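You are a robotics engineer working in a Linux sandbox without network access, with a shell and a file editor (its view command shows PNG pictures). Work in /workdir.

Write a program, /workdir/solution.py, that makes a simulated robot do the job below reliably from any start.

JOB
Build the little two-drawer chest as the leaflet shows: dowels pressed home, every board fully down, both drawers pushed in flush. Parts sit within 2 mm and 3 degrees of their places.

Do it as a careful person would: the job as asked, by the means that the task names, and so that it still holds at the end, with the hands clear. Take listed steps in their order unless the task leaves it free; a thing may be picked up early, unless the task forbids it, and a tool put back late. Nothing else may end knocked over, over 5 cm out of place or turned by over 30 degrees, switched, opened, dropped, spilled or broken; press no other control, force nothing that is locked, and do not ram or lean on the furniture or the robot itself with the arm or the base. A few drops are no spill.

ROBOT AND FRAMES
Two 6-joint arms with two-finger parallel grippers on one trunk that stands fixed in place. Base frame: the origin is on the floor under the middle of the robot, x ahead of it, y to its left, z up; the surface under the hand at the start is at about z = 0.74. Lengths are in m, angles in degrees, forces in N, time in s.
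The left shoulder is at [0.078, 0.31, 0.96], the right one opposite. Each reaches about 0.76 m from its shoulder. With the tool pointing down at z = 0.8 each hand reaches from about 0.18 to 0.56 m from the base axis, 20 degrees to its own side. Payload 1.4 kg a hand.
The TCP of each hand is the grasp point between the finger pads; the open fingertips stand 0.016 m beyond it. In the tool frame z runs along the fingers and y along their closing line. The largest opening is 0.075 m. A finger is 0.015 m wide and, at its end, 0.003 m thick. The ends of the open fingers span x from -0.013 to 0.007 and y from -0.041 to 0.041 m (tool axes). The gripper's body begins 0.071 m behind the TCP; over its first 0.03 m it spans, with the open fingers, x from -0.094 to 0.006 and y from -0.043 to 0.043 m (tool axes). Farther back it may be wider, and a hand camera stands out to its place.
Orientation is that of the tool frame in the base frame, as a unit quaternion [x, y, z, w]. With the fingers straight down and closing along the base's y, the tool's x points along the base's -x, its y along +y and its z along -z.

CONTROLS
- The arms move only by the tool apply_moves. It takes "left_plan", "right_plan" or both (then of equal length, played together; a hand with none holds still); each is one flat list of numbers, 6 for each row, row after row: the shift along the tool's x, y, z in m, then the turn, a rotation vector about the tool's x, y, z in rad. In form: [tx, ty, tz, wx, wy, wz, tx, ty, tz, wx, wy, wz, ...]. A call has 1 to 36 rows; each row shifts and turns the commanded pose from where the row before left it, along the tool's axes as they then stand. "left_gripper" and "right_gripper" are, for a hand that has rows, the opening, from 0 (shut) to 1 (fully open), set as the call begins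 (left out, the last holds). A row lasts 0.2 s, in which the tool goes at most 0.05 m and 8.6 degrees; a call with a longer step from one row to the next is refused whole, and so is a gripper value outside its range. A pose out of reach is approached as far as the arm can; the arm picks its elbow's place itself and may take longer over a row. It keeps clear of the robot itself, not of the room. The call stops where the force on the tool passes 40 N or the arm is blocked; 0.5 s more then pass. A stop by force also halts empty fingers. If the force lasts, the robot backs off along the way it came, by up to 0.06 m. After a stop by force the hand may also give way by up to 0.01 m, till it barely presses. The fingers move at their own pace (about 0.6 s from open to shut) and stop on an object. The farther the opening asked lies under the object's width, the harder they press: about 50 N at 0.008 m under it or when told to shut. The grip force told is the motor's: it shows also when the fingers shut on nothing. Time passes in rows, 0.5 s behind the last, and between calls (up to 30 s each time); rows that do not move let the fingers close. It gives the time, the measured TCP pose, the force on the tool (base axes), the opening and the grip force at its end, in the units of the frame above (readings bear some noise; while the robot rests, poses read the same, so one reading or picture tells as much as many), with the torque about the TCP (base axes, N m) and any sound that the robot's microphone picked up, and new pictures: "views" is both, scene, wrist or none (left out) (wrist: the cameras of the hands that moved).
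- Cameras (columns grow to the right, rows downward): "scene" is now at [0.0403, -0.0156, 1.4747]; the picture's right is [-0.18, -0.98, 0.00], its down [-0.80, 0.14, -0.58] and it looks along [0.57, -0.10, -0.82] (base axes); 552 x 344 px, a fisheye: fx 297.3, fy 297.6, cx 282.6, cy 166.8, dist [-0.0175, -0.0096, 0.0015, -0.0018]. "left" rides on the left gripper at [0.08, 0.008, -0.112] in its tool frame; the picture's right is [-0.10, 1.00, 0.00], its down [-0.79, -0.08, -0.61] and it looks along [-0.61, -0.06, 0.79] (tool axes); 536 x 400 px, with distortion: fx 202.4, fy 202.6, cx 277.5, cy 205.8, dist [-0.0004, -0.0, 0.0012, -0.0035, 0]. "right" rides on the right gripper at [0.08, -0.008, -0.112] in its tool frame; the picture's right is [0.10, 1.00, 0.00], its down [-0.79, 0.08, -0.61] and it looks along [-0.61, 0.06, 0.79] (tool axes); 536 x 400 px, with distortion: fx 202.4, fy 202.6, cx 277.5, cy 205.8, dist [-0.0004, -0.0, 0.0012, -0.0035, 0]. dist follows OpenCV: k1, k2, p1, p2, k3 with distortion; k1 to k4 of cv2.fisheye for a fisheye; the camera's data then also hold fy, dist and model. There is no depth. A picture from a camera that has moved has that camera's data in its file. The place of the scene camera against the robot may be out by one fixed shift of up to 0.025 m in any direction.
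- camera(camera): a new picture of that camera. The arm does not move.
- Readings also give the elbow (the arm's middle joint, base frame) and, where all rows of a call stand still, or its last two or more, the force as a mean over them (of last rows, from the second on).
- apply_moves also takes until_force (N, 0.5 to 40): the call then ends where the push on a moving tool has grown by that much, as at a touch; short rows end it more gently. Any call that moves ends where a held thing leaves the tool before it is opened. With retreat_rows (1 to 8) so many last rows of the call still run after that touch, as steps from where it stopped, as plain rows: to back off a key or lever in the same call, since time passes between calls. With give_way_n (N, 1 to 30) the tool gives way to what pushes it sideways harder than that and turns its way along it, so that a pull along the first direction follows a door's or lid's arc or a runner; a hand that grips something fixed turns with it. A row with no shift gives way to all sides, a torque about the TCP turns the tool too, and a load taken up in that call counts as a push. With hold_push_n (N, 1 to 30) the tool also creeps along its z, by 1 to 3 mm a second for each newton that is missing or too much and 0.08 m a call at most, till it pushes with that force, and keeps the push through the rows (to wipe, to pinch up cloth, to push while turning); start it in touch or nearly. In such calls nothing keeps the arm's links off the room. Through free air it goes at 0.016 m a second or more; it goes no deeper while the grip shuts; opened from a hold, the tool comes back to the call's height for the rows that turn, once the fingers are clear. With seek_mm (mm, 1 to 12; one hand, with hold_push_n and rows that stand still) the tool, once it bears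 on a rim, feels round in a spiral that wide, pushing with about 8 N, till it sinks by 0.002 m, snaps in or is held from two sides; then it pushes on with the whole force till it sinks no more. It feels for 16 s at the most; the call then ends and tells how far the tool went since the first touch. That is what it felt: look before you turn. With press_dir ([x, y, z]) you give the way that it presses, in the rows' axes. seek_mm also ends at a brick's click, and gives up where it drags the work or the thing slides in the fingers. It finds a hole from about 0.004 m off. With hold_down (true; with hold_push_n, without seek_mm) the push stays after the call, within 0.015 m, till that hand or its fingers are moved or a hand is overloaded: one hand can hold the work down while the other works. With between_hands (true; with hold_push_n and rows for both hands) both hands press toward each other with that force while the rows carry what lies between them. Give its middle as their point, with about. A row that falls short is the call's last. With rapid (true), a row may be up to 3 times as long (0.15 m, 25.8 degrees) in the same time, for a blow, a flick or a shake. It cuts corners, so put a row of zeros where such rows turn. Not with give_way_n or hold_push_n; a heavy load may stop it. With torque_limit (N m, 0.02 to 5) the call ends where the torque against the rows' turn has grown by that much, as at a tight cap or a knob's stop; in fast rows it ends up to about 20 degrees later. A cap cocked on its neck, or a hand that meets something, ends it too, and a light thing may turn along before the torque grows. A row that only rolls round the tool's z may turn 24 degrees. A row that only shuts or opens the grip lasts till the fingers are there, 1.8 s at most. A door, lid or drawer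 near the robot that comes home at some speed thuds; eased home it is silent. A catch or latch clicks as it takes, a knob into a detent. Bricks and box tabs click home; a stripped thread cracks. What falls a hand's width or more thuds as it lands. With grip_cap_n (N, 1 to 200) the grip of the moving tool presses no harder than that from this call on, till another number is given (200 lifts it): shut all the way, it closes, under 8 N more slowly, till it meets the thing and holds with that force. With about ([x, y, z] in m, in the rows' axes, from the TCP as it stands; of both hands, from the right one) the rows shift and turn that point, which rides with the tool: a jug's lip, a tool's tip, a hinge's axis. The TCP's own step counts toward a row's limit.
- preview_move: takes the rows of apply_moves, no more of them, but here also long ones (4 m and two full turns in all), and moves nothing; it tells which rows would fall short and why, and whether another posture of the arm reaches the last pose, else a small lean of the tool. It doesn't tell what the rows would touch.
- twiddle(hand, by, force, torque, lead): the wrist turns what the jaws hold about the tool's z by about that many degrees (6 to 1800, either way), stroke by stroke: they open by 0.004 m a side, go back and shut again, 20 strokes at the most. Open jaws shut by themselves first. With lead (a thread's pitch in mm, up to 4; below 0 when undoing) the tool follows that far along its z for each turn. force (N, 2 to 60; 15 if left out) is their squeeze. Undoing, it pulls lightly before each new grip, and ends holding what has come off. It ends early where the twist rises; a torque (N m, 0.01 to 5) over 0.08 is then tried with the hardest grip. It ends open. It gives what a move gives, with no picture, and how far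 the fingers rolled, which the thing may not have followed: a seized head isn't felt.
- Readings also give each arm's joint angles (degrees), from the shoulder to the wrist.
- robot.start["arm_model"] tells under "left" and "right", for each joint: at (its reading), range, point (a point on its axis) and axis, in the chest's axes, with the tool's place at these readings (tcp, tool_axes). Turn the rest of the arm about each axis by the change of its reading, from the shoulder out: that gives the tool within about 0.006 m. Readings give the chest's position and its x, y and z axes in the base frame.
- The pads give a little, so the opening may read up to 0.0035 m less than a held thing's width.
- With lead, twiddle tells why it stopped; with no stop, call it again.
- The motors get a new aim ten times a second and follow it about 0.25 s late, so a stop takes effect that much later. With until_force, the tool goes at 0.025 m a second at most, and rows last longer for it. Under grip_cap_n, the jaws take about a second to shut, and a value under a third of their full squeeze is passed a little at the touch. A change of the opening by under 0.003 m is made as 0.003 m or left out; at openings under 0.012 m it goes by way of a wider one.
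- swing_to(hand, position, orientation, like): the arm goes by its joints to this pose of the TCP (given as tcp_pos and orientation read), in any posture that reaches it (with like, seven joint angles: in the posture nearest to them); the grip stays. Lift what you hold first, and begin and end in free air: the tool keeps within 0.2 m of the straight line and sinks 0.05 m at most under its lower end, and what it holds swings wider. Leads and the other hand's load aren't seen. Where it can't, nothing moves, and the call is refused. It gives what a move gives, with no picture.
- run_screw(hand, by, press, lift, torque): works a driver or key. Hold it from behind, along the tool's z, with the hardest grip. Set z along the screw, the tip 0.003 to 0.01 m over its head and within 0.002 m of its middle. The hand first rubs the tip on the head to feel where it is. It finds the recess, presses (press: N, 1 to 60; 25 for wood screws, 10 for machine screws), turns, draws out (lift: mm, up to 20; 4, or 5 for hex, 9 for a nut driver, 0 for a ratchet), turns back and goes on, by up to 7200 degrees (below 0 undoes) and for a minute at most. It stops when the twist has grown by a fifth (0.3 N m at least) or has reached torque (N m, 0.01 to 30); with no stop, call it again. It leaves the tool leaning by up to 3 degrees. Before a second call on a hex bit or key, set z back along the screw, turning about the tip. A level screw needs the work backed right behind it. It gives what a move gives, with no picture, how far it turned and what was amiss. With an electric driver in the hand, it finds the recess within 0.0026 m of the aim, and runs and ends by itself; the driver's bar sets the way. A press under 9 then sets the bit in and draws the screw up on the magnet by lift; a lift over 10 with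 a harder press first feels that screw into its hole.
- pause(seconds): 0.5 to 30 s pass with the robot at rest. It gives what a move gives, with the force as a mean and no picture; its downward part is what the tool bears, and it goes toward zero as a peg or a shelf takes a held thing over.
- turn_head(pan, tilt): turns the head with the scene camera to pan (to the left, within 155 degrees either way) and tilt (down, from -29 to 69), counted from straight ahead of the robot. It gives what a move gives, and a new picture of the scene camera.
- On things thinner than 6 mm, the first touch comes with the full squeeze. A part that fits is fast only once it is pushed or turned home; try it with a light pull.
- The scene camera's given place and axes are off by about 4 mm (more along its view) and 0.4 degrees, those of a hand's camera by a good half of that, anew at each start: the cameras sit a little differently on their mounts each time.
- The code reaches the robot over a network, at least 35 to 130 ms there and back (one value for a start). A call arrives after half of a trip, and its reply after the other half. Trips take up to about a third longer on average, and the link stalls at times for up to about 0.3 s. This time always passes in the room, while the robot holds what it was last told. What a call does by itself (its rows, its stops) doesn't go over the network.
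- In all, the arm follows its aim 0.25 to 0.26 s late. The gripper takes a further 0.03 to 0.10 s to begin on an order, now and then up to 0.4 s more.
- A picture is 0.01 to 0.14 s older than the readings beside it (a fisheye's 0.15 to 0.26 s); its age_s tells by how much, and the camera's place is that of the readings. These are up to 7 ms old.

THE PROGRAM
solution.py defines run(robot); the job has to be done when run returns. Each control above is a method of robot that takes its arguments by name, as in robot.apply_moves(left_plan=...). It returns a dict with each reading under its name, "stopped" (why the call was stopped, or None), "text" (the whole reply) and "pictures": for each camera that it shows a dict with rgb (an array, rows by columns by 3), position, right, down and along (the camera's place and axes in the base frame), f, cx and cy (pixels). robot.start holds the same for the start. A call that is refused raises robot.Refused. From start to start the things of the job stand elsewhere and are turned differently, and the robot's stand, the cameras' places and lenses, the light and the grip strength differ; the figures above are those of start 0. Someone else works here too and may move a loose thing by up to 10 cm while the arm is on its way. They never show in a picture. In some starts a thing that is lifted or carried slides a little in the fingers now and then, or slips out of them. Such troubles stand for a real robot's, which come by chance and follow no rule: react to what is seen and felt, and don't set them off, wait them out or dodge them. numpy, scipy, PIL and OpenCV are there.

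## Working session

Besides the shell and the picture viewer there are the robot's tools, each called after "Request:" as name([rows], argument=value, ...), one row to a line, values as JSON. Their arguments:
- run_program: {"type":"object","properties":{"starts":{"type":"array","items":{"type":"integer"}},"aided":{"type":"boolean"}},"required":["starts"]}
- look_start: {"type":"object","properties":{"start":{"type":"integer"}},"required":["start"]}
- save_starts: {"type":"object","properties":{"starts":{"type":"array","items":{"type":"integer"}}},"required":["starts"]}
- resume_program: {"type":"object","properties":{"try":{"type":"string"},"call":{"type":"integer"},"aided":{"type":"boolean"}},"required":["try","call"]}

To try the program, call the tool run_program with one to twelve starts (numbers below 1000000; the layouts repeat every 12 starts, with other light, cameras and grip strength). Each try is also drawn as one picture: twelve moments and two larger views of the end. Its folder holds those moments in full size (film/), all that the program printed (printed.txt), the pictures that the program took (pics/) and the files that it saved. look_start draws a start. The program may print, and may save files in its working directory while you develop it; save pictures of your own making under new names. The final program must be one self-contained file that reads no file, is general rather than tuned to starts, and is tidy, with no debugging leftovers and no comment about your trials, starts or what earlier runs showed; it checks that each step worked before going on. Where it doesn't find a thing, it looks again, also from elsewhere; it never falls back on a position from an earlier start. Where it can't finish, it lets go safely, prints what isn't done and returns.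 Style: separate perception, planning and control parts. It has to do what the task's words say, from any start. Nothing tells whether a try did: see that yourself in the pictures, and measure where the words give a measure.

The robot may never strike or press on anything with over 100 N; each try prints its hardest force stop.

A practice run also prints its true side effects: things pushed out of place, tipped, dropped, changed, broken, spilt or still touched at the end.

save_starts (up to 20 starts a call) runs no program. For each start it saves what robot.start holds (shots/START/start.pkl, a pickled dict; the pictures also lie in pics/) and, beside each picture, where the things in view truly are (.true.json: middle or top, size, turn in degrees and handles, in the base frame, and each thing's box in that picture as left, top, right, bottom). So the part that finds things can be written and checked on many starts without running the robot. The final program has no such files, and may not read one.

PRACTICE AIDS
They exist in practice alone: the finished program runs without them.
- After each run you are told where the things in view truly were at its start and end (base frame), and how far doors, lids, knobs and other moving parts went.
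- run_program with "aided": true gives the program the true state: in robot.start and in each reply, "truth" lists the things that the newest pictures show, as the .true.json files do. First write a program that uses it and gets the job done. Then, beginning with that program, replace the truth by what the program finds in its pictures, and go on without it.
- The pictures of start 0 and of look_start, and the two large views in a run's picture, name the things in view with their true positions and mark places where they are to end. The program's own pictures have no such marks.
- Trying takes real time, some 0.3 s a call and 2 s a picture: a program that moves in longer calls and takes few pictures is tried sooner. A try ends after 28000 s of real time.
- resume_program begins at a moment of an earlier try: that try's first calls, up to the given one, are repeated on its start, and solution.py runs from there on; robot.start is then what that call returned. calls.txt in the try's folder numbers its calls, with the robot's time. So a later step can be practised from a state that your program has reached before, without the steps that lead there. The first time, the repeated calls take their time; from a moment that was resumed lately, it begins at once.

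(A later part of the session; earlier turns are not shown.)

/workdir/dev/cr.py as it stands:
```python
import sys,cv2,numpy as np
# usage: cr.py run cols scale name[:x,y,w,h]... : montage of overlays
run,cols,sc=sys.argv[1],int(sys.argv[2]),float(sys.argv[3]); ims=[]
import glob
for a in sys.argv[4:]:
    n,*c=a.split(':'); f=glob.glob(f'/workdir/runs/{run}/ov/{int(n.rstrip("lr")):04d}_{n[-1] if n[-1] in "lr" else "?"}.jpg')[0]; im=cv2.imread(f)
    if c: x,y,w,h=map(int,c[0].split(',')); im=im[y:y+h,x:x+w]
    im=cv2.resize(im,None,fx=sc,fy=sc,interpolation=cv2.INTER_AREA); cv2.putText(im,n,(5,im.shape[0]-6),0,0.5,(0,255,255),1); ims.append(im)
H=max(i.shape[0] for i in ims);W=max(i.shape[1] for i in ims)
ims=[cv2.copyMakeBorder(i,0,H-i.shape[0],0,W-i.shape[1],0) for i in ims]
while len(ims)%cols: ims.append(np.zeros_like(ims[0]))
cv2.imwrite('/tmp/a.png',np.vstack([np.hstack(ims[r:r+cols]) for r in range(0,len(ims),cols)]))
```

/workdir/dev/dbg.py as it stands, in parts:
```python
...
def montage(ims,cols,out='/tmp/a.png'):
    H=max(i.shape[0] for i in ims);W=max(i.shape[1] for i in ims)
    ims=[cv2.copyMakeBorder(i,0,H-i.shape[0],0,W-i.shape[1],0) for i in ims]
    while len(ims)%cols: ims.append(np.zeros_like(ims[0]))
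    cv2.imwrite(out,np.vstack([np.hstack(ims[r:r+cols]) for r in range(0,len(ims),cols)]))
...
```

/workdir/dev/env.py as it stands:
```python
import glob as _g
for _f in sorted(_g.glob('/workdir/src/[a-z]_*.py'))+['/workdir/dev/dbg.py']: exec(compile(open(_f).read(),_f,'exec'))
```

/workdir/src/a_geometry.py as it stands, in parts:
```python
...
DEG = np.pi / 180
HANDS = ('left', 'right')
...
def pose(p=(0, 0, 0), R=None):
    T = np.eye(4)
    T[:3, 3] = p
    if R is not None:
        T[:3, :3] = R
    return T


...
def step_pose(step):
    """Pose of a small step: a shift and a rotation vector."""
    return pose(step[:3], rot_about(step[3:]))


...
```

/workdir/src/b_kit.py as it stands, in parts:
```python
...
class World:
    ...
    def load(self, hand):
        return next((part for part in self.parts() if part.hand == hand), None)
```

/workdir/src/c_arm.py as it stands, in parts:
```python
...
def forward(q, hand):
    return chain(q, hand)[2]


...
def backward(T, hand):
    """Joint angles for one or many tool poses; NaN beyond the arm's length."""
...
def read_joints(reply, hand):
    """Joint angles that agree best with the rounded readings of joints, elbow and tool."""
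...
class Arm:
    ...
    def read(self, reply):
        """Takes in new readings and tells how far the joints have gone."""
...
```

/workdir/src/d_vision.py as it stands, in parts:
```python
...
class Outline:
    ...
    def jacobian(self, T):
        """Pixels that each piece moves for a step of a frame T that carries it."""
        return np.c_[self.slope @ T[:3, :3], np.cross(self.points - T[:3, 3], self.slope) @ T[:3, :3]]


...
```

```bash
cd /workdir; cat > dev/lg.sh <<'EOF'
#!/bin/bash
# usage: lg.sh RUN from to [regex] [width]
awk -v a=$2 -v b=$3 '{n=substr($1,2)+0} /^\[/ && n>=a && n<=b' /workdir/runs/$1/log.txt | grep -E "${4:-.}" | sed -E "s/np.float64//g;s/ unseen \[\]//;s/, /,/g;s/\.0([],])/\1/g;s/; the commanded pose is now the measured one//g;s/the (left|right) tool went since the first touch/went/;s/,'stopped in row [0-9]+ \((left|right) hand\)': '[^']*'//;s/it sank and bears again,or is held from two sides/SANK/;s/stopped in row/row/;s/^\[([0-9]+) [0-9]+s\]/\1/" | cut -c1-${5:-190}
EOF
dev/lg.sh 025_start61 48 300 '==|press|!|TROUBLE|dowels' 210; tail -32 runs/025_start61/log.txt | grep -E "File|Trouble" | cut -c1-100 | tail -12
```

```text
48 == slid [418,98.9] [425.4,98] ([423,98.5,749],[0,0,1])
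48 TROUBLE no hand can look there
48 == recover
54 TROUBLE no hand can look there
54 == recover
58 TROUBLE no hand can look there
58 == recover
67 TROUBLE no hand can look there
67 == recover
72 == pick [-8.3,-81.7,4.4] [-8.4,-80.4,4] left -0.3 True known 2 empty 6
87 == lay_out ('left',[-5.1,0.2,10.8],[-0.03,1,-0.03],30.0)
94 == pick [-129.7,-90.3,43.3] [-130.6,-88.3,44] left -0.4 False known 3 empty 6
104 == hand_over ('left',[9.3,-0.1,12.2],[0.99,-0,-0.14],11.5)
129 == insert ('right',[1.5,0.1,17.6],[0.32,0,0.95],13.0) (115,-127.5)
146   ! {'stopped': 'row 8 (right hand): SANK','went': [0.0006,0.0004,-0.0083],'heard': 'snap'}
146 press r (22,) True [-0.83 -0.63  8.28] [115,-127.2,21.6] [([115,-127.3,19.1],[45.9,-173.8,0.3])]
146 == drive ('right',[0.8,-0.1,18.4],[0.31,-0,0.95],12.5) (115,-127.5)
151 == pick [1.4,-32.1,4.3] [2,-33,4] left -0.5 True known 2 empty 5
163 == lay_out ('left',[-6.9,0,12.9],[-0.99,-0,0.11],16.0)
171 == pick [-128.4,-90.4,43.5] [-127,-94,44] left -0.2 False known 2 empty 5
182 == hand_over ('left',[10.4,-0.1,11.6],[0.99,-0.01,-0.12],10.5)
204 == insert ('right',[-1.1,-0.5,15.9],[0.22,-0.02,0.98],15.0) (43,-127.5)
210   ! {'stopped': 'row 8 (right hand): SANK','went': [-0.0022,-0.0032,-0.0107],'heard': 'snap'}
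210 press r (22,) True [-0.72 -0.48  9.2 ] [40.7,-127.5,19.2] [([41.8,-127.5,19.6],[-35.2,174.5,4.3])]
210 == drive ('right',[-1.1,-0.5,15.9],[0.22,-0.02,0.98],15.0) (43,-127.5)
217 dowels [([273.9,-82.3,-4.4],[275,-80,-5]),([-122.5,-149.3,3.4],[-121,-152,4]),([-55.8,-207.2,3.8],[-53,-209,4]),([-121.5,-211.3,2.6],[-112,-213,4])]
217 == move_aside drawer ([-134.8,-281.2,-1.2],[0.4,0.4,0.1])
217 == take drawer ([-134.8,-281.2,-1.2],[0.4,0.4,0.1]) ([-82,-282,36],(1.0),0) right -0.2 [4,-3.3,70.7] [ 0.    0.21 -0.98]
219 TROUBLE the drawer is not where it was
219 == recover
224 == pick [-55.8,-207.2,3.8] [-121,-152,4] right -2.5 True known 4 empty 4
235 == lay_out ('right',[-0.7,0,12.7],[0.99,-0,-0.15],21.5)
242 == pick [-128.6,-95.2,43.8] [-127,-97,44] right -0.2 False known 4 empty 4
252 == hand_over ('right',[8,0,9.5],[0.97,0,-0.23],13.0)
274   ! {'right hand out of reach,approached as far as the arm can': 'row 1 (row 1: the arm would meet the other arm; short by 0.004 m and 0.0 degrees)'}
274 TROUBLE right hand out of reach,approached as far as the arm can
274 == recover
277 TROUBLE swing_to was refused: it found no way there; nothing moved
  File "solution.py", line 2731, in stages
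  File "solution.py", line 2584, in set_dowels
  File "solution.py", line 2548, in persist
  File "solution.py", line 2684, in g
  File "solution.py", line 2556, in recover
  File "solution.py", line 1665, in relax
  File "solution.py", line 1594, in regain_command
  File "solution.py", line 1545, in call
    raise Trouble(f'{name} was refused: {refusal}')
<run_path>.Trouble: swing_to was refused: it found no way there; nothing moved
```

```bash
cd /workdir; dev/lg.sh 025_start68 510 660 '==|press|hover|!|TROUBLE|fingers|held' 200 | head -48
```

```text
510 == take partition ([1.5,184.8,-0.7],[-0.2,-0.8,-0.3]) ([-5,186,42],(0.0),0) left -0.6 [-11.5,0,70] [ 0.34  0.   -0.94]
520 fingers l 0.0 14.4 tip [-4.9,184.8,54.5]
522 look l [(344,372)] ('held',(41,41),[14.4,0.4,69.1],[-0.35,-0.01,-0.94])
524 look l [(239,274)] ('held',(38,36),[14.4,0.3,69.3],[-0.35,-0.01,-0.94])
529 look l [(256,289)] ('held',(40,37),[14.3,0.4,69.2],[-0.35,-0.01,-0.94])
531 look l [(254,289)] ('held',(40,38),[14.3,0.4,69.1],[-0.35,-0.01,-0.94])
531 hover partition ([85.2,0.3,38.1],[-0.1,0.1,-0.2]) ([78,0,81],(0.0),0)
532   ! {'stopped': 'row 8 (left hand): SANK','went': [-0.0004,-0.001,-0.0194]}
532 press l (25,) False [-0.64 -0.12  9.12] [80.9,1.8,69] [([88.1,2.5,14.5],[0.7,-2.2,0])]
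535 fingers l 26.4 26.6 tip [81,1.6,69.9]
537 == seat partition ([85.6,0.7,16.6],[-0.4,-0.3,-0.1]) ([79,1,59],(0.0),0)
537 == take right side ([0.9,232.4,-0.2],[0.1,-0.4,-0.2]) ([2,233,42],(0.0),0) left -0.2 [-9.3,0,70.7] [ 0.21  0.   -0.98]
545 fingers l 0.0 14.4 tip [-5.7,232.4,55]
547 look l [(273,307)] ('held',(40,37),[5.5,0.1,72.1],[-0.21,-0,-0.98])
547 == set_down right side ([-110,-60.1,39.4],[0,-0.2,-45.1])
549 look l [(280,295)] ('held',(40,37),[5.4,0.1,72.1],[-0.21,-0,-0.98])
552 look l [(249,259)] ('held',(40,38),[5.4,0.1,72.1],[-0.21,-0,-0.98])
552 hover right side ([-110,-59.7,44],[0,-0.2,-45.1]) ([-111,-57,87],(-45.0),0)
554 fingers l 26.4 26.6 tip [-114.6,-56.7,93.9]
556 == take right side ([-110.8,-60,39.3],[0.2,-0,-45.5]) ([-111,-58,82],(-46.0),0) right -0.2 [-9.3,0,70.7] [ 0.21  0.   -0.98]
568 fingers r 0.0 14.4 tip [-115.5,-56.8,92.6]
570 look r [(241,253)] ('held',(42,41),[5.6,0.6,69.4],[-0.21,-0.01,-0.98])
572 look r [(249,297)] ('held',(42,40),[5.2,0.8,69.4],[-0.2,-0.01,-0.98])
577 look r [(254,303)] ('held',(36,35),[5.3,0.7,69.5],[-0.2,-0.01,-0.98])
582 look r [(260,304)] ('held',(43,42),[5.4,0.6,69.5],[-0.2,-0.01,-0.98])
584 look r [(257,308)] ('held',(43,42),[5.4,0.6,69.5],[-0.2,-0.01,-0.98])
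584 hover right side ([84.5,-127.9,39.9],[-0.1,0.1,-0]) ([84,-128,82],(0.0),0)
585   ! {'went': [0.0011,-0.0035,-0.0037]}
585 press r (25,) False [-0.22 -0.09  7.95] [77.4,-133.1,84.5] [([85.2,-130.1,31.3],[3.1,-2.4,0.2])]
588 TROUBLE the right side has not found its pegs
588 == recover
590 fingers l 36.6 36.4 tip [-133,541.7,205.9]
595 look r [(249,290)] ('held',(36,33),[5.1,-0.4,69.5],[-0.2,0,-0.98])
598 look r [(248,297)] ('held',(36,35),[5,-0.4,69.6],[-0.2,0,-0.98])
601 look r [(251,300)] ('held',(37,35),[5,-0.4,69.6],[-0.2,0,-0.98])
601 hover right side ([85.2,-127.6,41.1],[-0.1,0.1,-0.2]) ([85,-127,83],(0.0),1)
602   ! {'went': [0.0004,-0.0035,-0.0045]}
602 press r (25,) False [-0.16  0.01  7.74] [75.2,-131.6,84.2] [([84.1,-128.9,31.1],[3.1,-3.4,0.6])]
605 TROUBLE the right side has not found its pegs
605 == recover
607 fingers l 46.4 46.4 tip [-132.9,541.2,240.2]
612 look r [(262,299)] ('held',(36,35),[4.9,-0.5,69.7],[-0.2,0.01,-0.98])
615 look r [(253,305)] ('held',(37,36),[4.9,-0.5,69.8],[-0.2,0.01,-0.98])
615 hover right side ([84.8,-126.9,38.3],[-0.2,-0,-0.1]) ([85,-127,80],(0.0),1)
616   ! {'stopped': 'row 8 (right hand): SANK','went': [0.0021,0.0008,-0.0195]}
616 press r (25,) False [-3.76 -0.61 10.08] [82.2,-125.9,68.3] [([92.5,-127.4,15.3],[-1.6,-4.7,1])]
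619 fingers r 26.4 26.6 tip [82.6,-126.1,69.1]
621 == seat right side ([85.6,-127.4,18.5],[-0.5,0.1,1]) ([86,-127,59],(1.0),0)
```

```bash
cd /workdir; dev/lg.sh 025_start68 621 700 '==|press|!|TROUBLE|look' 200 | head -24; dev/lg.sh 025_start71 49 400 '==|press|!|TROUBLE|dowels' 200; python3 dev/cr.py 025_start68 2 0.55 621r 625 627 629 2>&1 | tail -1; ls runs/025_start68/ov | sed -n '/062/p;/063/p' | tr '\n' ' '
```

```text
621 look r [(221,274)]
621 == seat right side ([85.6,-127.4,18.5],[-0.5,0.1,1]) ([86,-127,59],(1.0),0)
621 == push_down [29.8,-127.8,93.6] 28
624 look r [(208,264)]
625 press r (28,) False [-1.45  2.17 24.76] [25.3,-130.9,86.6] []
629 look r [(226,273)]
629 == push_down [130.9,-125.2,93.4] 28
632 look r [(190,216)]
633 press r (28,) False [-3.13 -1.77 22.58] [129.4,-96,85.5] []
637 look r [(231,246)]
637 == push_down [130.3,-125.8,93.6] 28
643 look r [(201,219)]
644 press r (28,) False [-3.29 -2.14 21.93] [127.3,-102.7,87.5] []
648 look r [(226,242)]
648 == push_down [130.4,-126,93.5] 28
651 look r [(192,216)]
652 press r (28,) False [-3.24 -3.05 23.68] [125.6,-109.8,87.1] []
656 look r [(229,241)]
656 TROUBLE the right side does not go fully down
656 == recover
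661 == seat right side ([86.9,-125.8,18.3],[-0.4,-0.5,1]) ([84.8,-126,59],(-1.0),1)
661 == push_down [130.3,-124.6,93.7] 28
667 look r [(191,216)]
668 press r (28,) False [-2.99 -2.55 23.15] [124.1,-106,86.6] []
49 == slid [416.5,-46.8] [422.9,-45.9] ([429,-50,749],[0,0,0])
55 dowels [([1.8,-83.5,3.7],[0,-83,4]),([-104,-246.4,3.9],[-101,-151,4]),([314.9,-75.9,-4.5],[314,-77,-5]),([-65.1,-286.7,5.2],[2,-204,4]),([155.7,-182.1,4.1],[154,-183,4]),([2.6,-204.1,3.6],[2,-204,4
55 == pick [155.7,-182.1,4.1] [154,-183,4] right -0.6 False known 8 empty 6
64 == hand_over ('right',[7.7,0.1,9.8],[0.97,-0.01,-0.26],13.0)
91 == insert ('left',[1.4,0,18.8],[0.22,0,0.98],12.0) (115,127.5)
100   ! {'stopped': 'row 8 (left hand): SANK','went': [0.0009,-0.0007,-0.0077],'heard': 'snap'}
100 press l (22,) True [-1.91  1.67  9.14] [117.8,125.4,22.3] [([117.7,125.6,18.6],[-34.7,-176.1,-0.6])]
100 == drive ('left',[0.9,0.2,19.6],[0.2,0.01,0.98],11.0) (115,127.5)
105 == pick [2,-83.8,3.8] [1.5,-84.5,4] right -0.9 True known 7 empty 5
118 == hand_over ('right',[-7.8,-0,12.9],[-1,-0,0.07],15.0)
138 == hand_over ('left',[3,0.1,25.4],[0.24,0,0.97],5.5)
159 == insert ('right',[0.4,-0.3,16.2],[0.26,-0.02,0.97],15.0) (43,-127.5)
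167   ! {'stopped': 'row 8 (right hand): SANK','went': [0.0013,0.0004,-0.0094],'heard': 'snap'}
167 press r (22,) True [-1.47 -0.68 10.74] [42.8,-127.2,19.7] [([42.5,-127.6,19.4],[-23.5,178.4,-0.3])]
167 == drive ('right',[0.4,-0.3,16.2],[0.26,-0.02,0.97],15.0) (43,-127.5)
172 == pick [-65.2,-288.7,4.6] [5.6,-205.4,4] right -0.7 True known 5 empty 4
185 == hand_over ('right',[7.1,0,12],[0.84,0,-0.55],13.5)
185 == lay_out ('right',[7.1,0,12],[0.84,0,-0.55],13.5)
193   ! {'stopped': 'row 7 (right hand): the force on the tool passed its limit at 42 N (the readings are from after the stop)'}
193 TROUBLE row 7 (right hand): the force on the tool passed its limit at 42 N (the readings are from after the stop)
193 == recover
198 == hand_over ('right',[7.1,0,12],[0.84,0,-0.55],13.5)
198 == lay_out ('right',[7.1,0,12],[0.84,0,-0.55],13.5)
208 == pick [-125.3,-89.9,43.2] [8.6,-151.4,4] left -0.2 False known 5 empty 4
222 TROUBLE the left fingers have missed their hold
222 == recover
228 == pick [3.4,-204.4,3.3] [5.6,-204.4,4] right -2.6 True known 4 empty 4
235   ! {'stopped': 'row 4 (right hand): the force on the tool passed its limit at 41 N (the readings are from after the stop)'}
235 TROUBLE row 4 (right hand): the force on the tool passed its limit at 41 N (the readings are from after the stop)
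235 == recover
242 == pick [6.8,-150.6,3.7] [8.6,-151.4,4] right -2.0 True known 4 empty 4
261 TROUBLE the right fingers have missed their hold
261 == recover
277 dowels [([-104.1,-246.4,3.9],[-99.2,-160.2,4]),([315.6,-75.9,-5.7],[313.4,-79,-5]),([3.4,-204.4,3.3],[44.2,-126.7,21])]
277 == move_aside drawer ([-158.1,-268,-2.9],[0.5,-0.6,-46.6])
277 == take drawer ([-158.1,-268,-2.9],[0.5,-0.6,-46.6]) ([21.7,-213.1,47],(81.0),7) right -0.4 [60,-52.6,61] [ 0.  0. -1.]
279 TROUBLE the drawer is not where it was
279 == recover
295 dowels [([-104.1,-246.4,3.9],[-0.3,-214.5,4]),([314.9,-75.8,-5.7],[313.4,-80,-5]),([0.3,-204.3,1.8],[-0.3,-214.5,4])]
295 == move_aside drawer ([-158.1,-268,-2.9],[0.5,-0.6,-46.6])
295 == take drawer ([-158.1,-268,-2.9],[0.5,-0.6,-46.6]) ([-121.5,-258.6,42],(91.0),7) right -0.4 [60,-52.6,61] [ 0.  0. -1.]
297 TROUBLE the drawer is not where it was
297 == recover
303 == pick [-104.1,-246.4,3.9] [-0.3,-214.5,4] right -1.9 True known 3 empty 4
307   ! {'stopped': 'row 4 (right hand): the force on the tool passed its limit at 44 N (the readings are from after the stop)'}
307 TROUBLE row 4 (right hand): the force on the tool passed its limit at 44 N (the readings are from after the stop)
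307 == recover
319   ! {'left hand out of reach,approached as far as the arm can': 'row 34 (row 34: the arm would meet the other arm; short by 0.01 m and 1.0 degrees)'}
319 TROUBLE left hand out of reach,approached as far as the arm can
319 == recover
320 TROUBLE swing_to was refused: it found no way there; nothing moved
IndexError: list index out of range
0063_r.jpg 0621_r.jpg 0624_r.jpg 0629_r.jpg 0632_r.jpg 0637_r.jpg 
```

```bash
cd /workdir; dev/lg.sh 025_start66 0 940 '== (slid|pick|nudge|move|insert|take|set_down)|press|!|TROUBLE|dowels' 150 | grep -v "SANK" | head -75
```

```text
51 == slid [418,-41.9] [422.8,-42.4] ([422.1,-44,749],[0,0,-2])
77 == slid [370,-41.9] [375.4,-42.3] ([375,-44.5,749],[0,0,-1])
84 dowels [([303.1,-213.1,-3.4],[304.7,-212.2,-5]),([-10,-107.8,4.3],[-10.1,-107.7,4]),([-76.8,-153.1,3.9],[-76.3,-153.8,4]),([40.2,-148.4,3.6],[41.6,
84 == pick [169.2,-56.7,3.5] [171,-56.5,4] right -0.6 False known 6 empty 6
123 == insert ('left',[1.5,0,19.6],[0.19,0,0.98],11.5) (115,127.5)
138 press l (22,) True [-1.59  0.66  9.82] [114.2,128.1,24.9] [([113.9,128.4,20.4],[-46.6,-173.6,-0.6])]
143 == pick [-10.2,-107.9,3.7] [-10.1,-107.7,4] right -0.5 True known 5 empty 5
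161 == pick [-111.7,-90.3,44.1] [-111.4,-91.4,44] right -0.2 False known 5 empty 5
200 == insert ('left',[-0.7,0,16.5],[0.21,0,0.98],14.5) (43,0)
213 press l (22,) True [-1.01  0.8   9.78] [41.5,1.8,21] [([42,1.2,20.6],[-68.5,-166,-0.1])]
218 == pick [40.9,-148.8,3.9] [41.6,-148.8,4] left -3.5 True known 4 empty 4
246 == pick [-128.5,-89.9,43.8] [-133,-93,44] right -0.2 False known 4 empty 4
287 == insert ('left',[1.4,-0.1,16.3],[0.1,-0.01,0.99],14.5) (43,127.5)
293   ! {'went': [0.0037,-0.0018,-0.0001]}
293 press l (22,) False [-0.92  0.17  9.34] [47.1,124.8,31.6] [([45.8,125.4,31.2],[47.4,173.6,3.8])]
295 TROUBLE the dowel has not found its hole
300 == insert ('left',[1.4,-0.1,16.3],[0.1,-0.01,0.99],14.5) (43,127.5)
308   ! {'went': [-0.0008,-0.0032,-0.0002]}
308 press l (22,) False [-0.53  0.01  9.2 ] [43,122.8,32.3] [([41.9,123.7,31.9],[69.3,166,2.9])]
310 TROUBLE the dowel has not found its hole
315 == insert ('left',[1.4,-0.1,16.3],[0.1,-0.01,0.99],14.5) (43,127.5)
324   ! {'went': [-0.0024,-0.0027,-0.0005]}
324 press l (22,) False [-0.04 -0.11  9.44] [40.7,123,31.1] [([39.6,123.9,30.6],[69.6,163.2,3.5])]
326 TROUBLE the dowel has not found its hole
331 == insert ('left',[1.4,-0.1,16.3],[0.1,-0.01,0.99],14.5) (43,127.5)
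337   ! {'went': [0.001,-0.0017,-0.0003]}
337 press l (22,) False [-0.6   0.23  9.2 ] [43,124,31.5] [([42,124.9,31.2],[-69.4,-164.2,-1.6])]
339 TROUBLE the dowel has not found its hole
344 == insert ('left',[1.4,-0.1,16.3],[0.1,-0.01,0.99],14.5) (43,127.5)
354 press l (22,) True [-0.71 -0.03  9.59] [43.3,132.2,22.6] [([42.1,132.9,22.2],[-56.2,-167.8,1.2])]
359 == pick [303.7,-212.7,-4.7] [43,0,21] right -2.2 True known 3 empty 3
382 == pick [-112.2,-95.1,44] [-117,-95,44] left -0.2 False known 3 empty 3
416 == insert ('right',[-2.1,0.5,18.5],[0.25,0.02,0.97],12.5) (43,-127.5)
423 press r (22,) False [-0.63 -0.28  9.32] [26.9,-138.5,11.8] [([29.1,-137.2,9.9],[-34.2,176.2,-1.7])]
424 press r (28,) False [-3.27 -1.44 27.05] [26.1,-139.2,8.8] [([28.3,-137.9,6.9],[-34.3,176.6,-2.1])]
435 dowels [([-77.6,-154,3.4],[23,-145,15]),([93.7,-229.2,3.6],[23,-145,15]),([-4.3,-22.7,3.9],[-7,-28,4])]
435 == pick [-4.3,-22.7,3.9] [-7,-28,4] left -0.8 True known 3 empty 3
460 == pick [-129.7,-90.2,42.4] [-133,-92,44] left -0.2 False known 3 empty 3
493 == insert ('right',[0.3,0.1,15.2],[0.25,0,0.97],16.0) (43,-127.5)
504   ! {'went': [-0.0032,0.0016,-0.0004]}
504 press r (22,) False [-0.16 -0.57  9.05] [36.2,-125.1,27.7] [([36,-125.2,26.9],[-36.8,175.1,-6.8])]
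505 press r (28,) False [-0.26 -4.44 25.78] [35.1,-126.3,23.8] [([35,-126.4,23],[-36.6,175.4,-8.2])]
512 dowels [([-77.6,-154,3.4],[23,-145,15]),([93.7,-229.2,3.6],[34,-152,4]),([38.2,-155.6,3.6],[34,-152,4])]
512 == move_aside drawer ([36.4,-280.6,-0.1],[-0.3,-0.6,0.2])
512 == take drawer ([36.4,-280.6,-0.1],[-0.3,-0.6,0.2]) ([79,-286,36],(-1.0),0) right -0.2 [4,-3.3,70.7] [ 0.    0.21 -0.98]
521 == set_down drawer ([35,-324.2,0],[0,0,0.2])
529 == pick [93.7,-229.2,3.6] [34,-152,4] right -0.2 False known 3 empty 3
539 TROUBLE no hand can look there
555 dowels [([-77.6,-153.9,3.9],[24,-145,15]),([38.3,-147,3.5],[34,-152,4])]
555 == pick [38.3,-147,3.5] [34,-152,4] left -1.3 True known 2 empty 3
585 == pick [-129.6,-93.3,43.1] [-133,-95,44] left -0.6 False known 2 empty 3
619 == insert ('right',[0.4,0.5,17.1],[0.18,0.02,0.98],14.0) (43,-127.5)
624   ! {'went': [-0.0029,0.0009,-0.0006]}
624 press r (22,) False [ 0.02 -0.22  9.16] [39.1,-126,29.6] [([39.2,-126,28.2],[-47.8,172,-3.9])]
626 TROUBLE the dowel has not found its hole
631 == insert ('right',[0.3,0,17.4],[0.18,0,0.98],13.5) (43,-127.5)
636   ! {'went': [-0.0007,-0.0039,-0.0004]}
636 press r (22,) False [-0.01  0.    9.14] [40.1,-130.3,29.7] [([40.5,-130.1,28.4],[-33.6,173.8,3.1])]
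638 TROUBLE the dowel has not found its hole
643 == insert ('right',[-0,0,17.4],[0.18,-0,0.98],13.5) (43,-127.5)
648   ! {'went': [-0.0006,-0.0036,-0.0004]}
648 press r (22,) False [-0.14 -0.11  9.22] [39.9,-131.2,29.8] [([40.3,-130.9,28.5],[-35,173.8,2.5])]
650 TROUBLE the dowel has not found its hole
655 == insert ('right',[-0.1,0.1,17.4],[0.18,0,0.98],13.5) (43,-127.5)
663   ! {'went': [-0.0027,0.001,-0.0001]}
663 press r (22,) False [ 0.   -0.58  9.07] [35.4,-127.7,29.6] [([35.8,-127.5,28.3],[-34.6,175.3,-2.5])]
665 TROUBLE the dowel has not found its hole
670 == insert ('right',[-0.1,0.1,17.4],[0.19,0,0.98],13.5) (43,-127.5)
680 press r (22,) False [-0.18 -0.42  9.33] [25.8,-134.2,18.2] [([26.3,-133.9,16.7],[36.3,-175.7,-0.8])]
681 press r (28,) False [-0.78 -1.24 24.21] [30.7,-136.5,9.9] [([31.3,-136.1,8.4],[-36.1,176,-0.5])]
688 dowels [([-77.5,-154.1,4],[28,-146,15]),([35.1,-152.6,3.6],[30,-160,4])]
690 dowels [([-77.5,-154.1,4],[28,-146,15]),([35.1,-152.6,3.6],[30,-160,4]),([37.7,-135,21],[28,-146,15])]
690 == pick [37.7,-135,21] [28,-146,15] right -0.2 False known 3 empty 3
694 TROUBLE no hand can look there
708 TROUBLE no hand can look there
```

```bash
cd /workdir; dev/lg.sh 025_start66 218 246 . 130 | head -22; python3 - <<'EOF'
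exec(open('dev/env.py').read())
for run in ('025_start66','025_start65','025_start68','025_start63','025_start71','025_start61'):
    L=pickle.load(open(f'runs/{run}/log.pkl','rb')); last=None; out=[]
    for i,e in enumerate(L):
        T={t['name']:t for t in e[2].get('truth',[])}
        if 'chest plinth' in T:
            p=T['chest plinth']; cur=np.r_[np.array(p['centre'][:2])*1e3,p['yaw']]
            if last is None or np.abs(cur-last).max()>1.5 or cur[2]!=last[2]: out.append(f'{i}:{cur.round().astype(int).tolist()}'); last=cur
    print(run,*out[:16])
EOF
ls runs/025_start66/ov | awk -F_ '$1>=218 && $1<=246' | tr '\n' ' '
```

```text
218 look l [(253,272)]
218 == pick [40.9,-148.8,3.9] [41.6,-148.8,4] left -3.5 True known 4 empty 4
220 look l [(181,208)]
224 settle l [0.1,-0.7,-0.9]
225 look l [(140,148)]
229 settle l [-0.6,1.4,-2.4]
230 look l [(129,142)]
234 settle l [-2.4,3.7,-5.7]
235 look l [(123,135)]
237 fingers l 0.0 6.4 tip [47.1,-156.3,4.3]
239 look l [(138,204)] ('held',(10,10),[5.8,0.3,10.9],[0.76,0,-0.65])
239 == hand_over ('left',[5.8,0.3,10.9],[0.76,0,-0.65],15.5)
239 == lay_out ('left',[5.8,0.3,10.9],[0.76,0,-0.65],15.5)
241 look l [(111,117)] ('held',(10,10),[5.9,0.3,10.9],[0.76,-0,-0.65])
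242 settle l [-0.1,-0.6,-0.5]
244 fingers l 16.4 16.3 tip [-128.6,-100.1,44.3]
246 look l [(129,137)]
246 == pick [-128.5,-89.9,43.8] [-133,-93,44] right -0.2 False known 4 empty 4
025_start66 0:[588, -48, -92] 42:[558, -45, -91] 43:[518, -46, -91] 44:[508, -47, -92] 69:[491, -47, -92] 70:[460, -46, -91] 237:[464, -40, -90] 684:[465, -38, -90]
025_start65 0:[597, 155, -91] 43:[568, 156, -90] 44:[525, 157, -90] 45:[511, 156, -91] 46:[503, 155, -91] 619:[504, 155, -92] 681:[504, 155, -93] 705:[501, 155, -93] 706:[487, 155, -93] 707:[485, 155, -93]
025_start68 0:[600, -11, -91] 38:[569, -10, -90] 39:[522, -11, -90] 40:[493, -11, -90] 652:[494, -11, -89]
025_start63 0:[600, 41, -90] 42:[571, 43, -89] 43:[530, 42, -89] 44:[514, 40, -90] 563:[509, 41, -90] 564:[492, 40, -90] 568:[475, 42, -89]
025_start71 0:[635, -50, -90] 40:[601, -48, -89] 41:[555, -48, -90] 42:[514, -50, -90] 102:[514, -50, -91] 248:[515, -48, -91] 252:[515, -46, -91] 265:[516, -44, -91]
025_start61 0:[585, 100, -90] 39:[557, 103, -89] 40:[510, 100, -89] 41:[508, 100, -89] 86:[508, 100, -90] 91:[508, 100, -89] 146:[508, 100, -90]
0218_l.jpg 0220_l.jpg 0225_l.jpg 0230_l.jpg 0235_l.jpg 0239_l.jpg 0241_l.jpg 0246_l.jpg 
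```

```bash
cd /workdir; cat > dev/jt.py <<'EOF'
# usage: jt.py RUN hand from to : commanded and measured joint steps
exec(open('dev/env.py').read())
run,h,a,b=sys.argv[1],sys.argv[2],int(sys.argv[3]),int(sys.argv[4])
L=pickle.load(open(f'runs/{run}/log.pkl','rb')); C=None; last=None
for i,(name,k,r) in enumerate(L[:b+1]):
    if h+'_tcp_pos' not in r: continue
    q=read_joints(r,h)
    if C is None: C=forward(q,h)
    c0=backward(C,h)
    if name=='swing_to' and k['hand']==h: C=pose(k['position'],Rotation.from_quat(k['orientation']).as_matrix())
    for row in np.reshape(k.get(h+'_plan',[]),(-1,6)): C=C@step_pose(row)
    c=backward(C,h)
    if i>=a and last is not None and (h+'_plan' in k or name=='swing_to'):
        f=lambda v:' '.join(f'{x:5.2f}' for x in v/DEG)
        print(i,len(k.get(h+'_plan',[]))//6,'dc',f(c-c0),'| dq',f(q-last),'| lead',f(c-q),'F',np.round(r[h+'_wrist_force']).astype(int), (q/DEG).round() if i==a else '')
    last=q
EOF
python3 dev/jt.py 025_start66 left 219 238
```

```text
219 12 dc -6.55 18.26 -27.72 -7.01 20.90 33.10 | dq -6.33 17.53 -27.40 -6.39 21.01 32.60 | lead -0.25  0.60 -0.75 -0.04  0.26  0.37 F [-5  5  0] [-51.  71.  33.  46.  21.  34.]
220 1 dc  0.00  0.00  0.00  0.00  0.00  0.00 | dq -0.00  0.22 -0.34  0.03  0.01  0.08 | lead -0.24  0.38 -0.41 -0.07  0.25  0.29 F [-5  6  0] 
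221 7 dc -0.24  1.67  3.58 -5.53  0.18 -0.00 | dq -0.40  2.32  2.05 -4.38  0.02 -0.12 | lead -0.08 -0.26  1.12 -1.22  0.41  0.41 F [ 1 -1  1] 
222 3 dc  0.35 -0.81  1.52 -0.74  0.12  0.00 | dq  0.26 -0.63  2.52 -1.25 -0.01  0.15 | lead  0.01 -0.44  0.12 -0.71  0.54  0.27 F [ 5 -6 -2] 
223 4 dc  0.09 -0.18 -1.00  1.09  0.11  0.00 | dq  0.07 -0.15 -1.49  0.64  0.16 -0.03 | lead  0.03 -0.48  0.61 -0.26  0.49  0.30 F [ 4 -4  0] 
224 4 dc -0.00 -0.04  0.48 -0.89  0.00  0.00 | dq  0.04  0.04  0.60 -0.46  0.14  0.01 | lead -0.01 -0.55  0.49 -0.69  0.35  0.29 F [ 4 -5  0] 
225 1 dc  0.00  0.00  0.00  0.00  0.00  0.00 | dq  0.01 -0.00 -0.00 -0.02  0.03 -0.00 | lead -0.03 -0.55  0.49 -0.67  0.32  0.29 F [ 4 -5 -2] 
226 3 dc  0.17 -0.20  0.33  0.64  0.00  0.00 | dq  0.10 -0.19  0.16 -0.08  0.04  0.12 | lead  0.05 -0.56  0.66  0.06  0.28  0.17 F [-4  2  0] 
227 4 dc -0.00 -0.00  0.07  0.29 -0.79 -0.00 | dq  0.12 -0.16  0.40  0.15 -0.08 -0.03 | lead -0.08 -0.40  0.33  0.20 -0.43  0.21 F [-1  0  0] 
228 4 dc -0.10  0.79 -0.34  0.14 -0.13  0.00 | dq -0.06  0.11  0.49 -0.11 -0.06  0.05 | lead -0.12  0.29 -0.50  0.45 -0.50  0.16 F [-4  4  1] 
229 3 dc -0.05  0.12 -0.84  0.28 -0.08  0.00 | dq -0.11  0.24 -0.48  0.21 -0.06 -0.03 | lead -0.06  0.17 -0.86  0.52 -0.52  0.19 F [-2  2 -1] 
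230 1 dc  0.00  0.00  0.00  0.00  0.00  0.00 | dq  0.00  0.00 -0.01 -0.01 -0.00 -0.00 | lead -0.06  0.16 -0.84  0.54 -0.51  0.19 F [-2  1  0] 
231 4 dc -0.10 -0.85 -0.27 -0.00 -0.00 -0.00 | dq -0.06 -0.43 -0.78  0.26 -0.07  0.01 | lead -0.10 -0.26 -0.33  0.27 -0.45  0.18 F [ 4 -6 -1] 
232 4 dc -0.00  0.57  0.49 -1.07  0.94  0.00 | dq -0.04  0.28 -0.27 -0.13  0.04 -0.02 | lead -0.06  0.03  0.43 -0.67  0.46  0.20 F [ 1 -1  1] 
233 3 dc  0.11 -0.00  0.75 -0.16 -0.00  0.00 | dq  0.21  0.19  0.28 -0.53  0.18  0.04 | lead -0.15 -0.16  0.90 -0.30  0.28  0.16 F [-5  5  1] 
234 4 dc -0.08 -0.54  0.46  1.08 -0.75 -0.00 | dq -0.22 -0.38  1.55  0.27 -0.17 -0.04 | lead -0.01 -0.32 -0.20  0.51 -0.30  0.20 F [ 5 -6 -2] 
235 1 dc  0.00  0.00  0.00  0.00  0.00  0.00 | dq -0.00 -0.02  0.03 -0.01 -0.00  0.00 | lead -0.01 -0.31 -0.22  0.52 -0.30  0.20 F [ 4 -5 -2] 
236 6 dc -0.18  1.54  0.37 -2.96 -0.00 -0.00 | dq -0.05  1.42 -0.67 -1.76  0.10  0.01 | lead -0.14 -0.18  0.81 -0.68 -0.39  0.19 F [ 4 -3  6] 
237 1 dc  0.00  0.00  0.00  0.00  0.00  0.00 | dq -0.02 -0.30  0.42 -1.23  0.00 -0.06 | lead -0.12  0.12  0.39  0.55 -0.40  0.26 F [ 2 -2  2] 
238 8 dc  0.00 -2.48 -5.21  7.22  0.00 -0.00 | dq -0.02 -1.70 -5.31  7.93  0.02  0.20 | lead -0.10 -0.66  0.49 -0.16 -0.42  0.06 F [ 5 -6  0] 
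```

```bash
cd /workdir; cat > dev/t37.py <<'EOF'
exec(open('dev/env.py').read())
import re
rows=[]
for run in sorted(glob.glob('runs/025_*')):
    L=pickle.load(open(run+'/log.pkl','rb'))
    for line in open(run+'/log.txt'):
        m=re.match(r'\[(\d+) \d+s\] settle (.) \[(.*)\]',line)
        if m:
            h='left' if m[2]=='l' else 'right'; r=L[int(m[1])][2]
            if h+'_tcp_pos' in r: rows.append([*(read_joints(r,h)/DEG),*eval(m[3])])
R=np.array(rows); lat=np.hypot(R[:,6],R[:,7])
for lo,hi in ((20,40),(40,55),(55,70),(70,90),(90,110),(110,165)):
    s=(R[:,2]>=lo)&(R[:,2]<hi)
    print(lo,hi,s.sum(),'lat pct50/80/95/max',np.percentile(lat[s],[50,80,95,100]).round(1),'z',np.percentile(np.abs(R[s,8]),[50,80,95,100]).round(1))
# joint data
D=[]
for run in sorted(glob.glob('runs/025_*')):
  L=pickle.load(open(run+'/log.pkl','rb'))
  for h in HANDS:
    C=None; last=None; known=True
    for i,(name,k,r) in enumerate(L):
        if h+'_tcp_pos' not in r: continue
        q=read_joints(r,h)
        if C is None: C=forward(q,h)
        c0=backward(C,h); was=known
        if name=='swing_to' and k['hand']==h: C=pose(k['position'],Rotation.from_quat(k['orientation']).as_matrix()); known=True
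        path=[c0]
        for row in np.reshape(k.get(h+'_plan',[]),(-1,6)): C=C@step_pose(row); path.append(backward(C,h))
        if h+'_plan' in k and ('hold_push_n' in k or r.get('stopped') or any('out of reach' in key for key in r)): known=False
        if last is not None and h+'_plan' in k and known and was: D.append(dict(run=run,h=h,i=i,path=np.array(path),q0=last,q1=q,t=r['t'],grip=h+'_gripper' in k))
        last=q
pickle.dump(D,open('/tmp/D.pkl','wb')); print(len(D))
EOF
python3 dev/t37.py
```

```text
20 40 13 lat pct50/80/95/max [1.5 3.1 5.4 7. ] z [0.8 2.8 6.4 7.5]
40 55 74 lat pct50/80/95/max [0.7 1.7 3.6 4.7] z [0.9 1.7 3.5 6.3]
55 70 82 lat pct50/80/95/max [0.7 1.3 2.3 3.1] z [0.8 1.6 2.3 3.6]
70 90 55 lat pct50/80/95/max [0.6 1.  1.5 2.9] z [0.7 1.2 1.4 2.5]
90 110 66 lat pct50/80/95/max [0.6 1.1 1.8 2.6] z [0.5 1.  1.3 2.1]
110 165 177 lat pct50/80/95/max [ 0.6  1.   1.5 11.3] z [0.5 1.  1.9 5.8]
4015
```

```bash
cd /workdir; cat > dev/t38.py <<'EOF'
exec(open('dev/env.py').read())
D=pickle.load(open('/tmp/D.pkl','rb'))
import matplotlib; matplotlib.use('Agg'); import matplotlib.pyplot as plt
D=[d for d in D if np.all(np.isfinite(d['path']))]
c0=np.array([d['path'][0] for d in D])/DEG; c1=np.array([d['path'][-1] for d in D])/DEG; q0=np.array([d['q0'] for d in D])/DEG; q1=np.array([d['q1'] for d in D])/DEG
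lead=c1-q1; dq=q1-q0; dc=c1-c0; small=(np.abs(dc).max(axis=1)<4)&(np.abs(dc).max(axis=1)>0.05)&(np.abs(lead).max(axis=1)<1.6); still=np.abs(dc).max(axis=1)<0.01
fig,ax=plt.subplots(3,4,figsize=(16,11))
for n,j in enumerate((1,2,3,4)):
    ax[0,n].scatter(dq[small,j],lead[small,j],c=q1[small,2],s=6,cmap='jet'); ax[0,n].set(title=f'j{j+1} lead vs dq',xlim=(-2,2),ylim=(-1.3,1.3)); ax[0,n].grid()
    ax[1,n].scatter((c1-q0)[small,j],dq[small,j],c=q1[small,2],s=6,cmap='jet'); ax[1,n].set(title=f'j{j+1} dq vs c1-q0',xlim=(-2,2),ylim=(-2,2)); ax[1,n].grid()
ax[2,0].scatter(lead[small,1],lead[small,2],c=q1[small,2],s=6,cmap='jet'); ax[2,0].set(title='lead3 vs lead2')
ax[2,1].scatter(lead[small,3],lead[small,2],c=q1[small,2],s=6,cmap='jet'); ax[2,1].set(title='lead3 vs lead4')
ax[2,2].scatter(q1[small,2],lead[small,2],c=np.sign(dq[small,2]),s=6,cmap='jet'); ax[2,2].set(title='lead3 vs q3')
ax[2,3].scatter((c1-q0)[still,2],dq[still,2],c=q1[still,2],s=6,cmap='jet'); ax[2,3].set(title='still dq3 vs lead',xlim=(-1.5,1.5),ylim=(-1,1))
plt.tight_layout(); plt.savefig('/tmp/a.png',dpi=80)
EOF
python3 dev/t38.py
```

```text
Traceback (most recent call last):
  File "/workdir/dev/t38.py", line 3, in <module>
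    import matplotlib; matplotlib.use('Agg'); import matplotlib.pyplot as plt
    ^^^^^^^^^^^^^^^^^
ModuleNotFoundError: No module named 'matplotlib'
```

View /tmp/a.png

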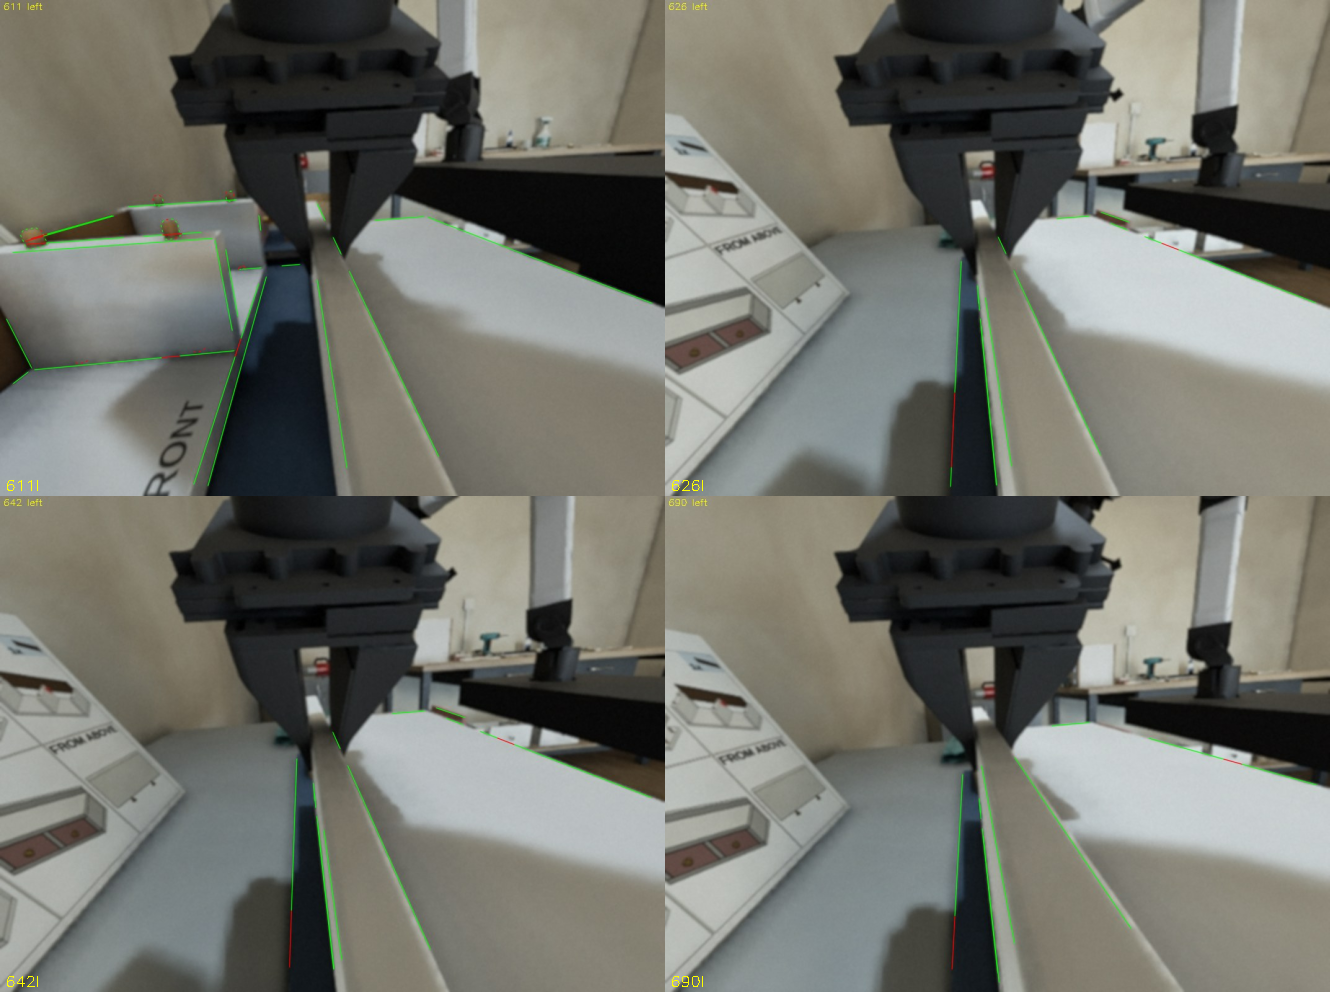

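```bash
cd /workdir; cat >> dev/dbg.py <<'EOF'
def scatter(x,y,c,xl,yl,title,n=300):
    im=np.full((n,n,3),255,np.uint8); f=lambda v,l:((np.asarray(v)-l[0])/(l[1]-l[0])*n).astype(int)
    cv2.line(im,(int(f(0,xl)),0),(int(f(0,xl)),n),(200,200,200)); cv2.line(im,(0,n-int(f(0,yl))),(n,n-int(f(0,yl))),(200,200,200))
    col=cv2.applyColorMap(np.clip((c-c.min())/(np.ptp(c)+1e-9)*255,0,255).astype(np.uint8)[:,None],cv2.COLORMAP_JET)[:,0]
    for a,b,k in zip(f(x,xl),f(y,yl),col): cv2.circle(im,(int(a),n-int(b)),1,k.tolist(),-1)
    cv2.putText(im,f'{title} {xl}{yl}',(3,12),0,0.36,(0,0,0),1); cv2.rectangle(im,(0,0),(n-1,n-1),(0,0,0)); return im
EOF
cat > dev/t38.py <<'EOF'
exec(open('dev/env.py').read())
D=pickle.load(open('/tmp/D.pkl','rb'))
D=[d for d in D if np.all(np.isfinite(d['path']))]
c0=np.array([d['path'][0] for d in D])/DEG; c1=np.array([d['path'][-1] for d in D])/DEG; q0=np.array([d['q0'] for d in D])/DEG; q1=np.array([d['q1'] for d in D])/DEG
lead=c1-q1; dq=q1-q0; dc=c1-c0; s=small=(np.abs(dc).max(axis=1)<4)&(np.abs(dc).max(axis=1)>0.05)&(np.abs(lead).max(axis=1)<1.6); still=np.abs(dc).max(axis=1)<0.01
if __name__=='__main__':
  ims=[scatter(dq[s,j],lead[s,j],q1[s,2],(-2,2),(-1.3,1.3),f'j{j+1} lead vs dq') for j in (1,2,3,4)]
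  ims+=[scatter((c1-q0)[s,j],dq[s,j],q1[s,2],(-2,2),(-2,2),f'j{j+1} dq vs c1-q0') for j in (1,2,3,4)]
  ims+=[scatter(lead[s,1],lead[s,2],q1[s,2],(-1,1),(-1.3,1.3),'l3 vs l2'),scatter(lead[s,3],lead[s,2],q1[s,2],(-1,1),(-1.3,1.3),'l3 vs l4'),
   scatter(q1[s,2],lead[s,2],np.sign(dq[s,2]),(20,165),(-1.3,1.3),'l3 vs q3'),scatter((c1-q0)[still,2],dq[still,2],q1[still,2],(-1.5,1.5),(-1,1),'still dq3 vs lead')]
  montage(ims,4)
EOF
python3 dev/t38.py
```

```text
(no output)
```

View /tmp/a.png

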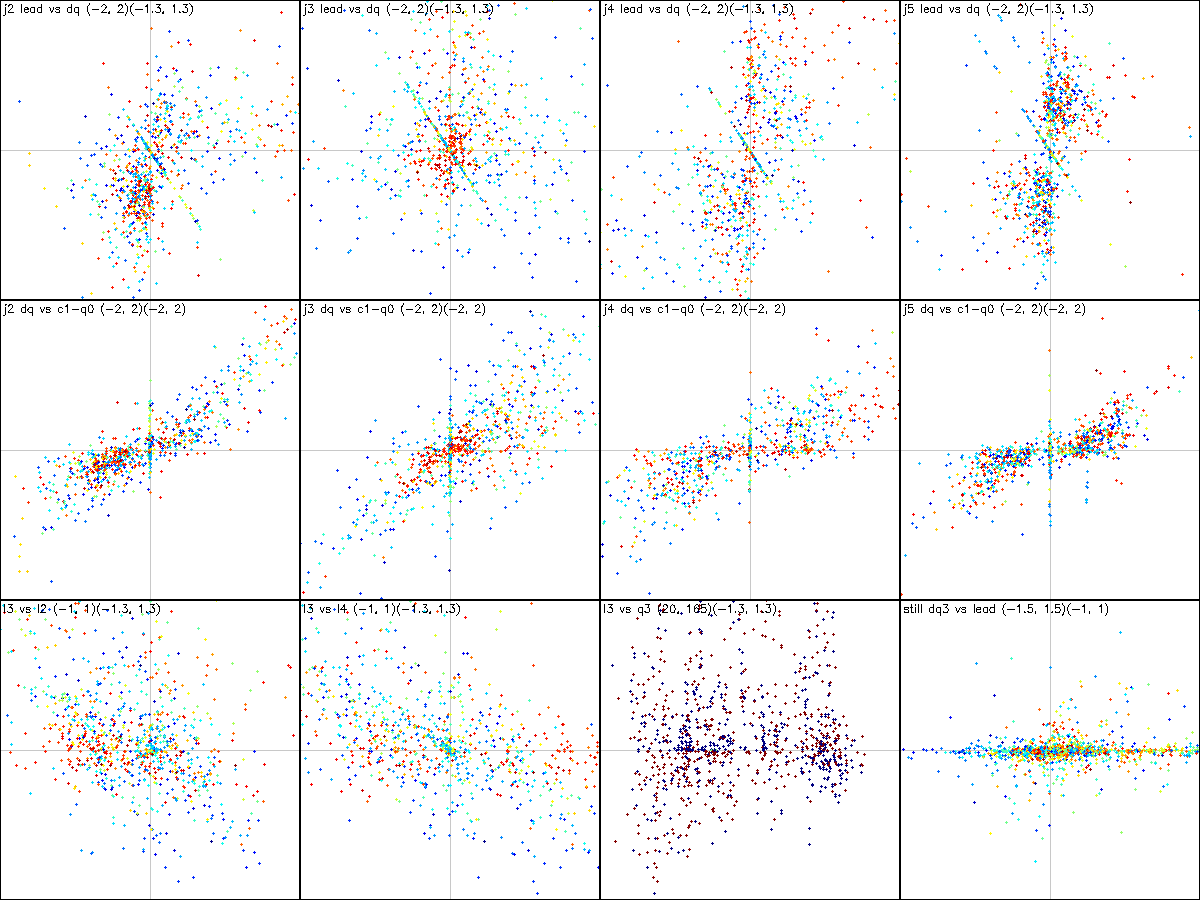

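```bash
cd /workdir; cat > dev/t39.py <<'EOF'
exec(open('dev/env.py').read())
D=pickle.load(open('/tmp/D.pkl','rb')); D=[d for d in D if np.all(np.isfinite(d['path']))]
LL={r:pickle.load(open(r+'/log.pkl','rb')) for r in {d['run'] for d in D}}
for d in D:
    r=LL[d['run']][d['i']][2]; h=d['h']; d['J']=jacobian(d['q1'],h); d['W']=np.r_[r[h+'_wrist_force'],r[h+'_ft_torque']]; d['tau']=-d['J'].T@d['W']; d['lead']=d['path'][-1]-d['q1']
D=[d for d in D if np.abs(d['lead']).max()<1.6*DEG and np.abs(d['W'][:3]).max()<9]
pickle.dump(D,open('/tmp/D2.pkl','wb'))
tau=np.array([d['tau'] for d in D]); lead=np.array([d['lead'] for d in D])/DEG; dq=np.array([d['q1']-d['q0'] for d in D])/DEG; q=np.array([d['q1'] for d in D])/DEG
K=np.linalg.lstsq(np.c_[lead,np.ones(len(D))],tau,rcond=None)[0].T; print(K.round(2)); print('res',(tau-np.c_[lead,np.ones(len(D))]@K.T).std(axis=0),tau.std(axis=0))
s=np.abs(dq).max(axis=1)>0.1
ims=[scatter(dq[s,j],tau[s,j],q[s,2],(-2,2),l,f'j{j+1} tau vs dq') for j,l in ((1,(-3,3)),(2,(-3,3)),(3,(-.8,.8)),(4,(-.8,.8)))]
ims+=[scatter(lead[s,j],tau[s,j],q[s,2],(-1.5,1.5),l,f'j{j+1} tau vs lead') for j,l in ((1,(-3,3)),(2,(-3,3)),(3,(-.8,.8)),(4,(-.8,.8)))]
montage(ims,4)
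EOF
python3 dev/t39.py
```

```text
[[ 0.06  0.04  0.02  0.03  0.02  0.04  0.01]
 [ 0.06  0.71  0.26 -0.28 -0.08  0.06 -0.  ]
 [-0.01 -0.53 -0.35 -0.52 -0.06  0.03 -0.06]
 [-0.06 -0.82 -0.43 -0.31 -0.02  0.   -0.05]
 [-0.04 -0.01 -0.01 -0.01  0.06 -0.01  0.  ]
 [-0.01  0.02  0.02  0.02  0.01  0.04 -0.  ]]
res [0.3002 0.7154 0.8445 0.6246 0.1249 0.0908] [0.3018 0.7888 0.887  0.678  0.1287 0.0941]
```

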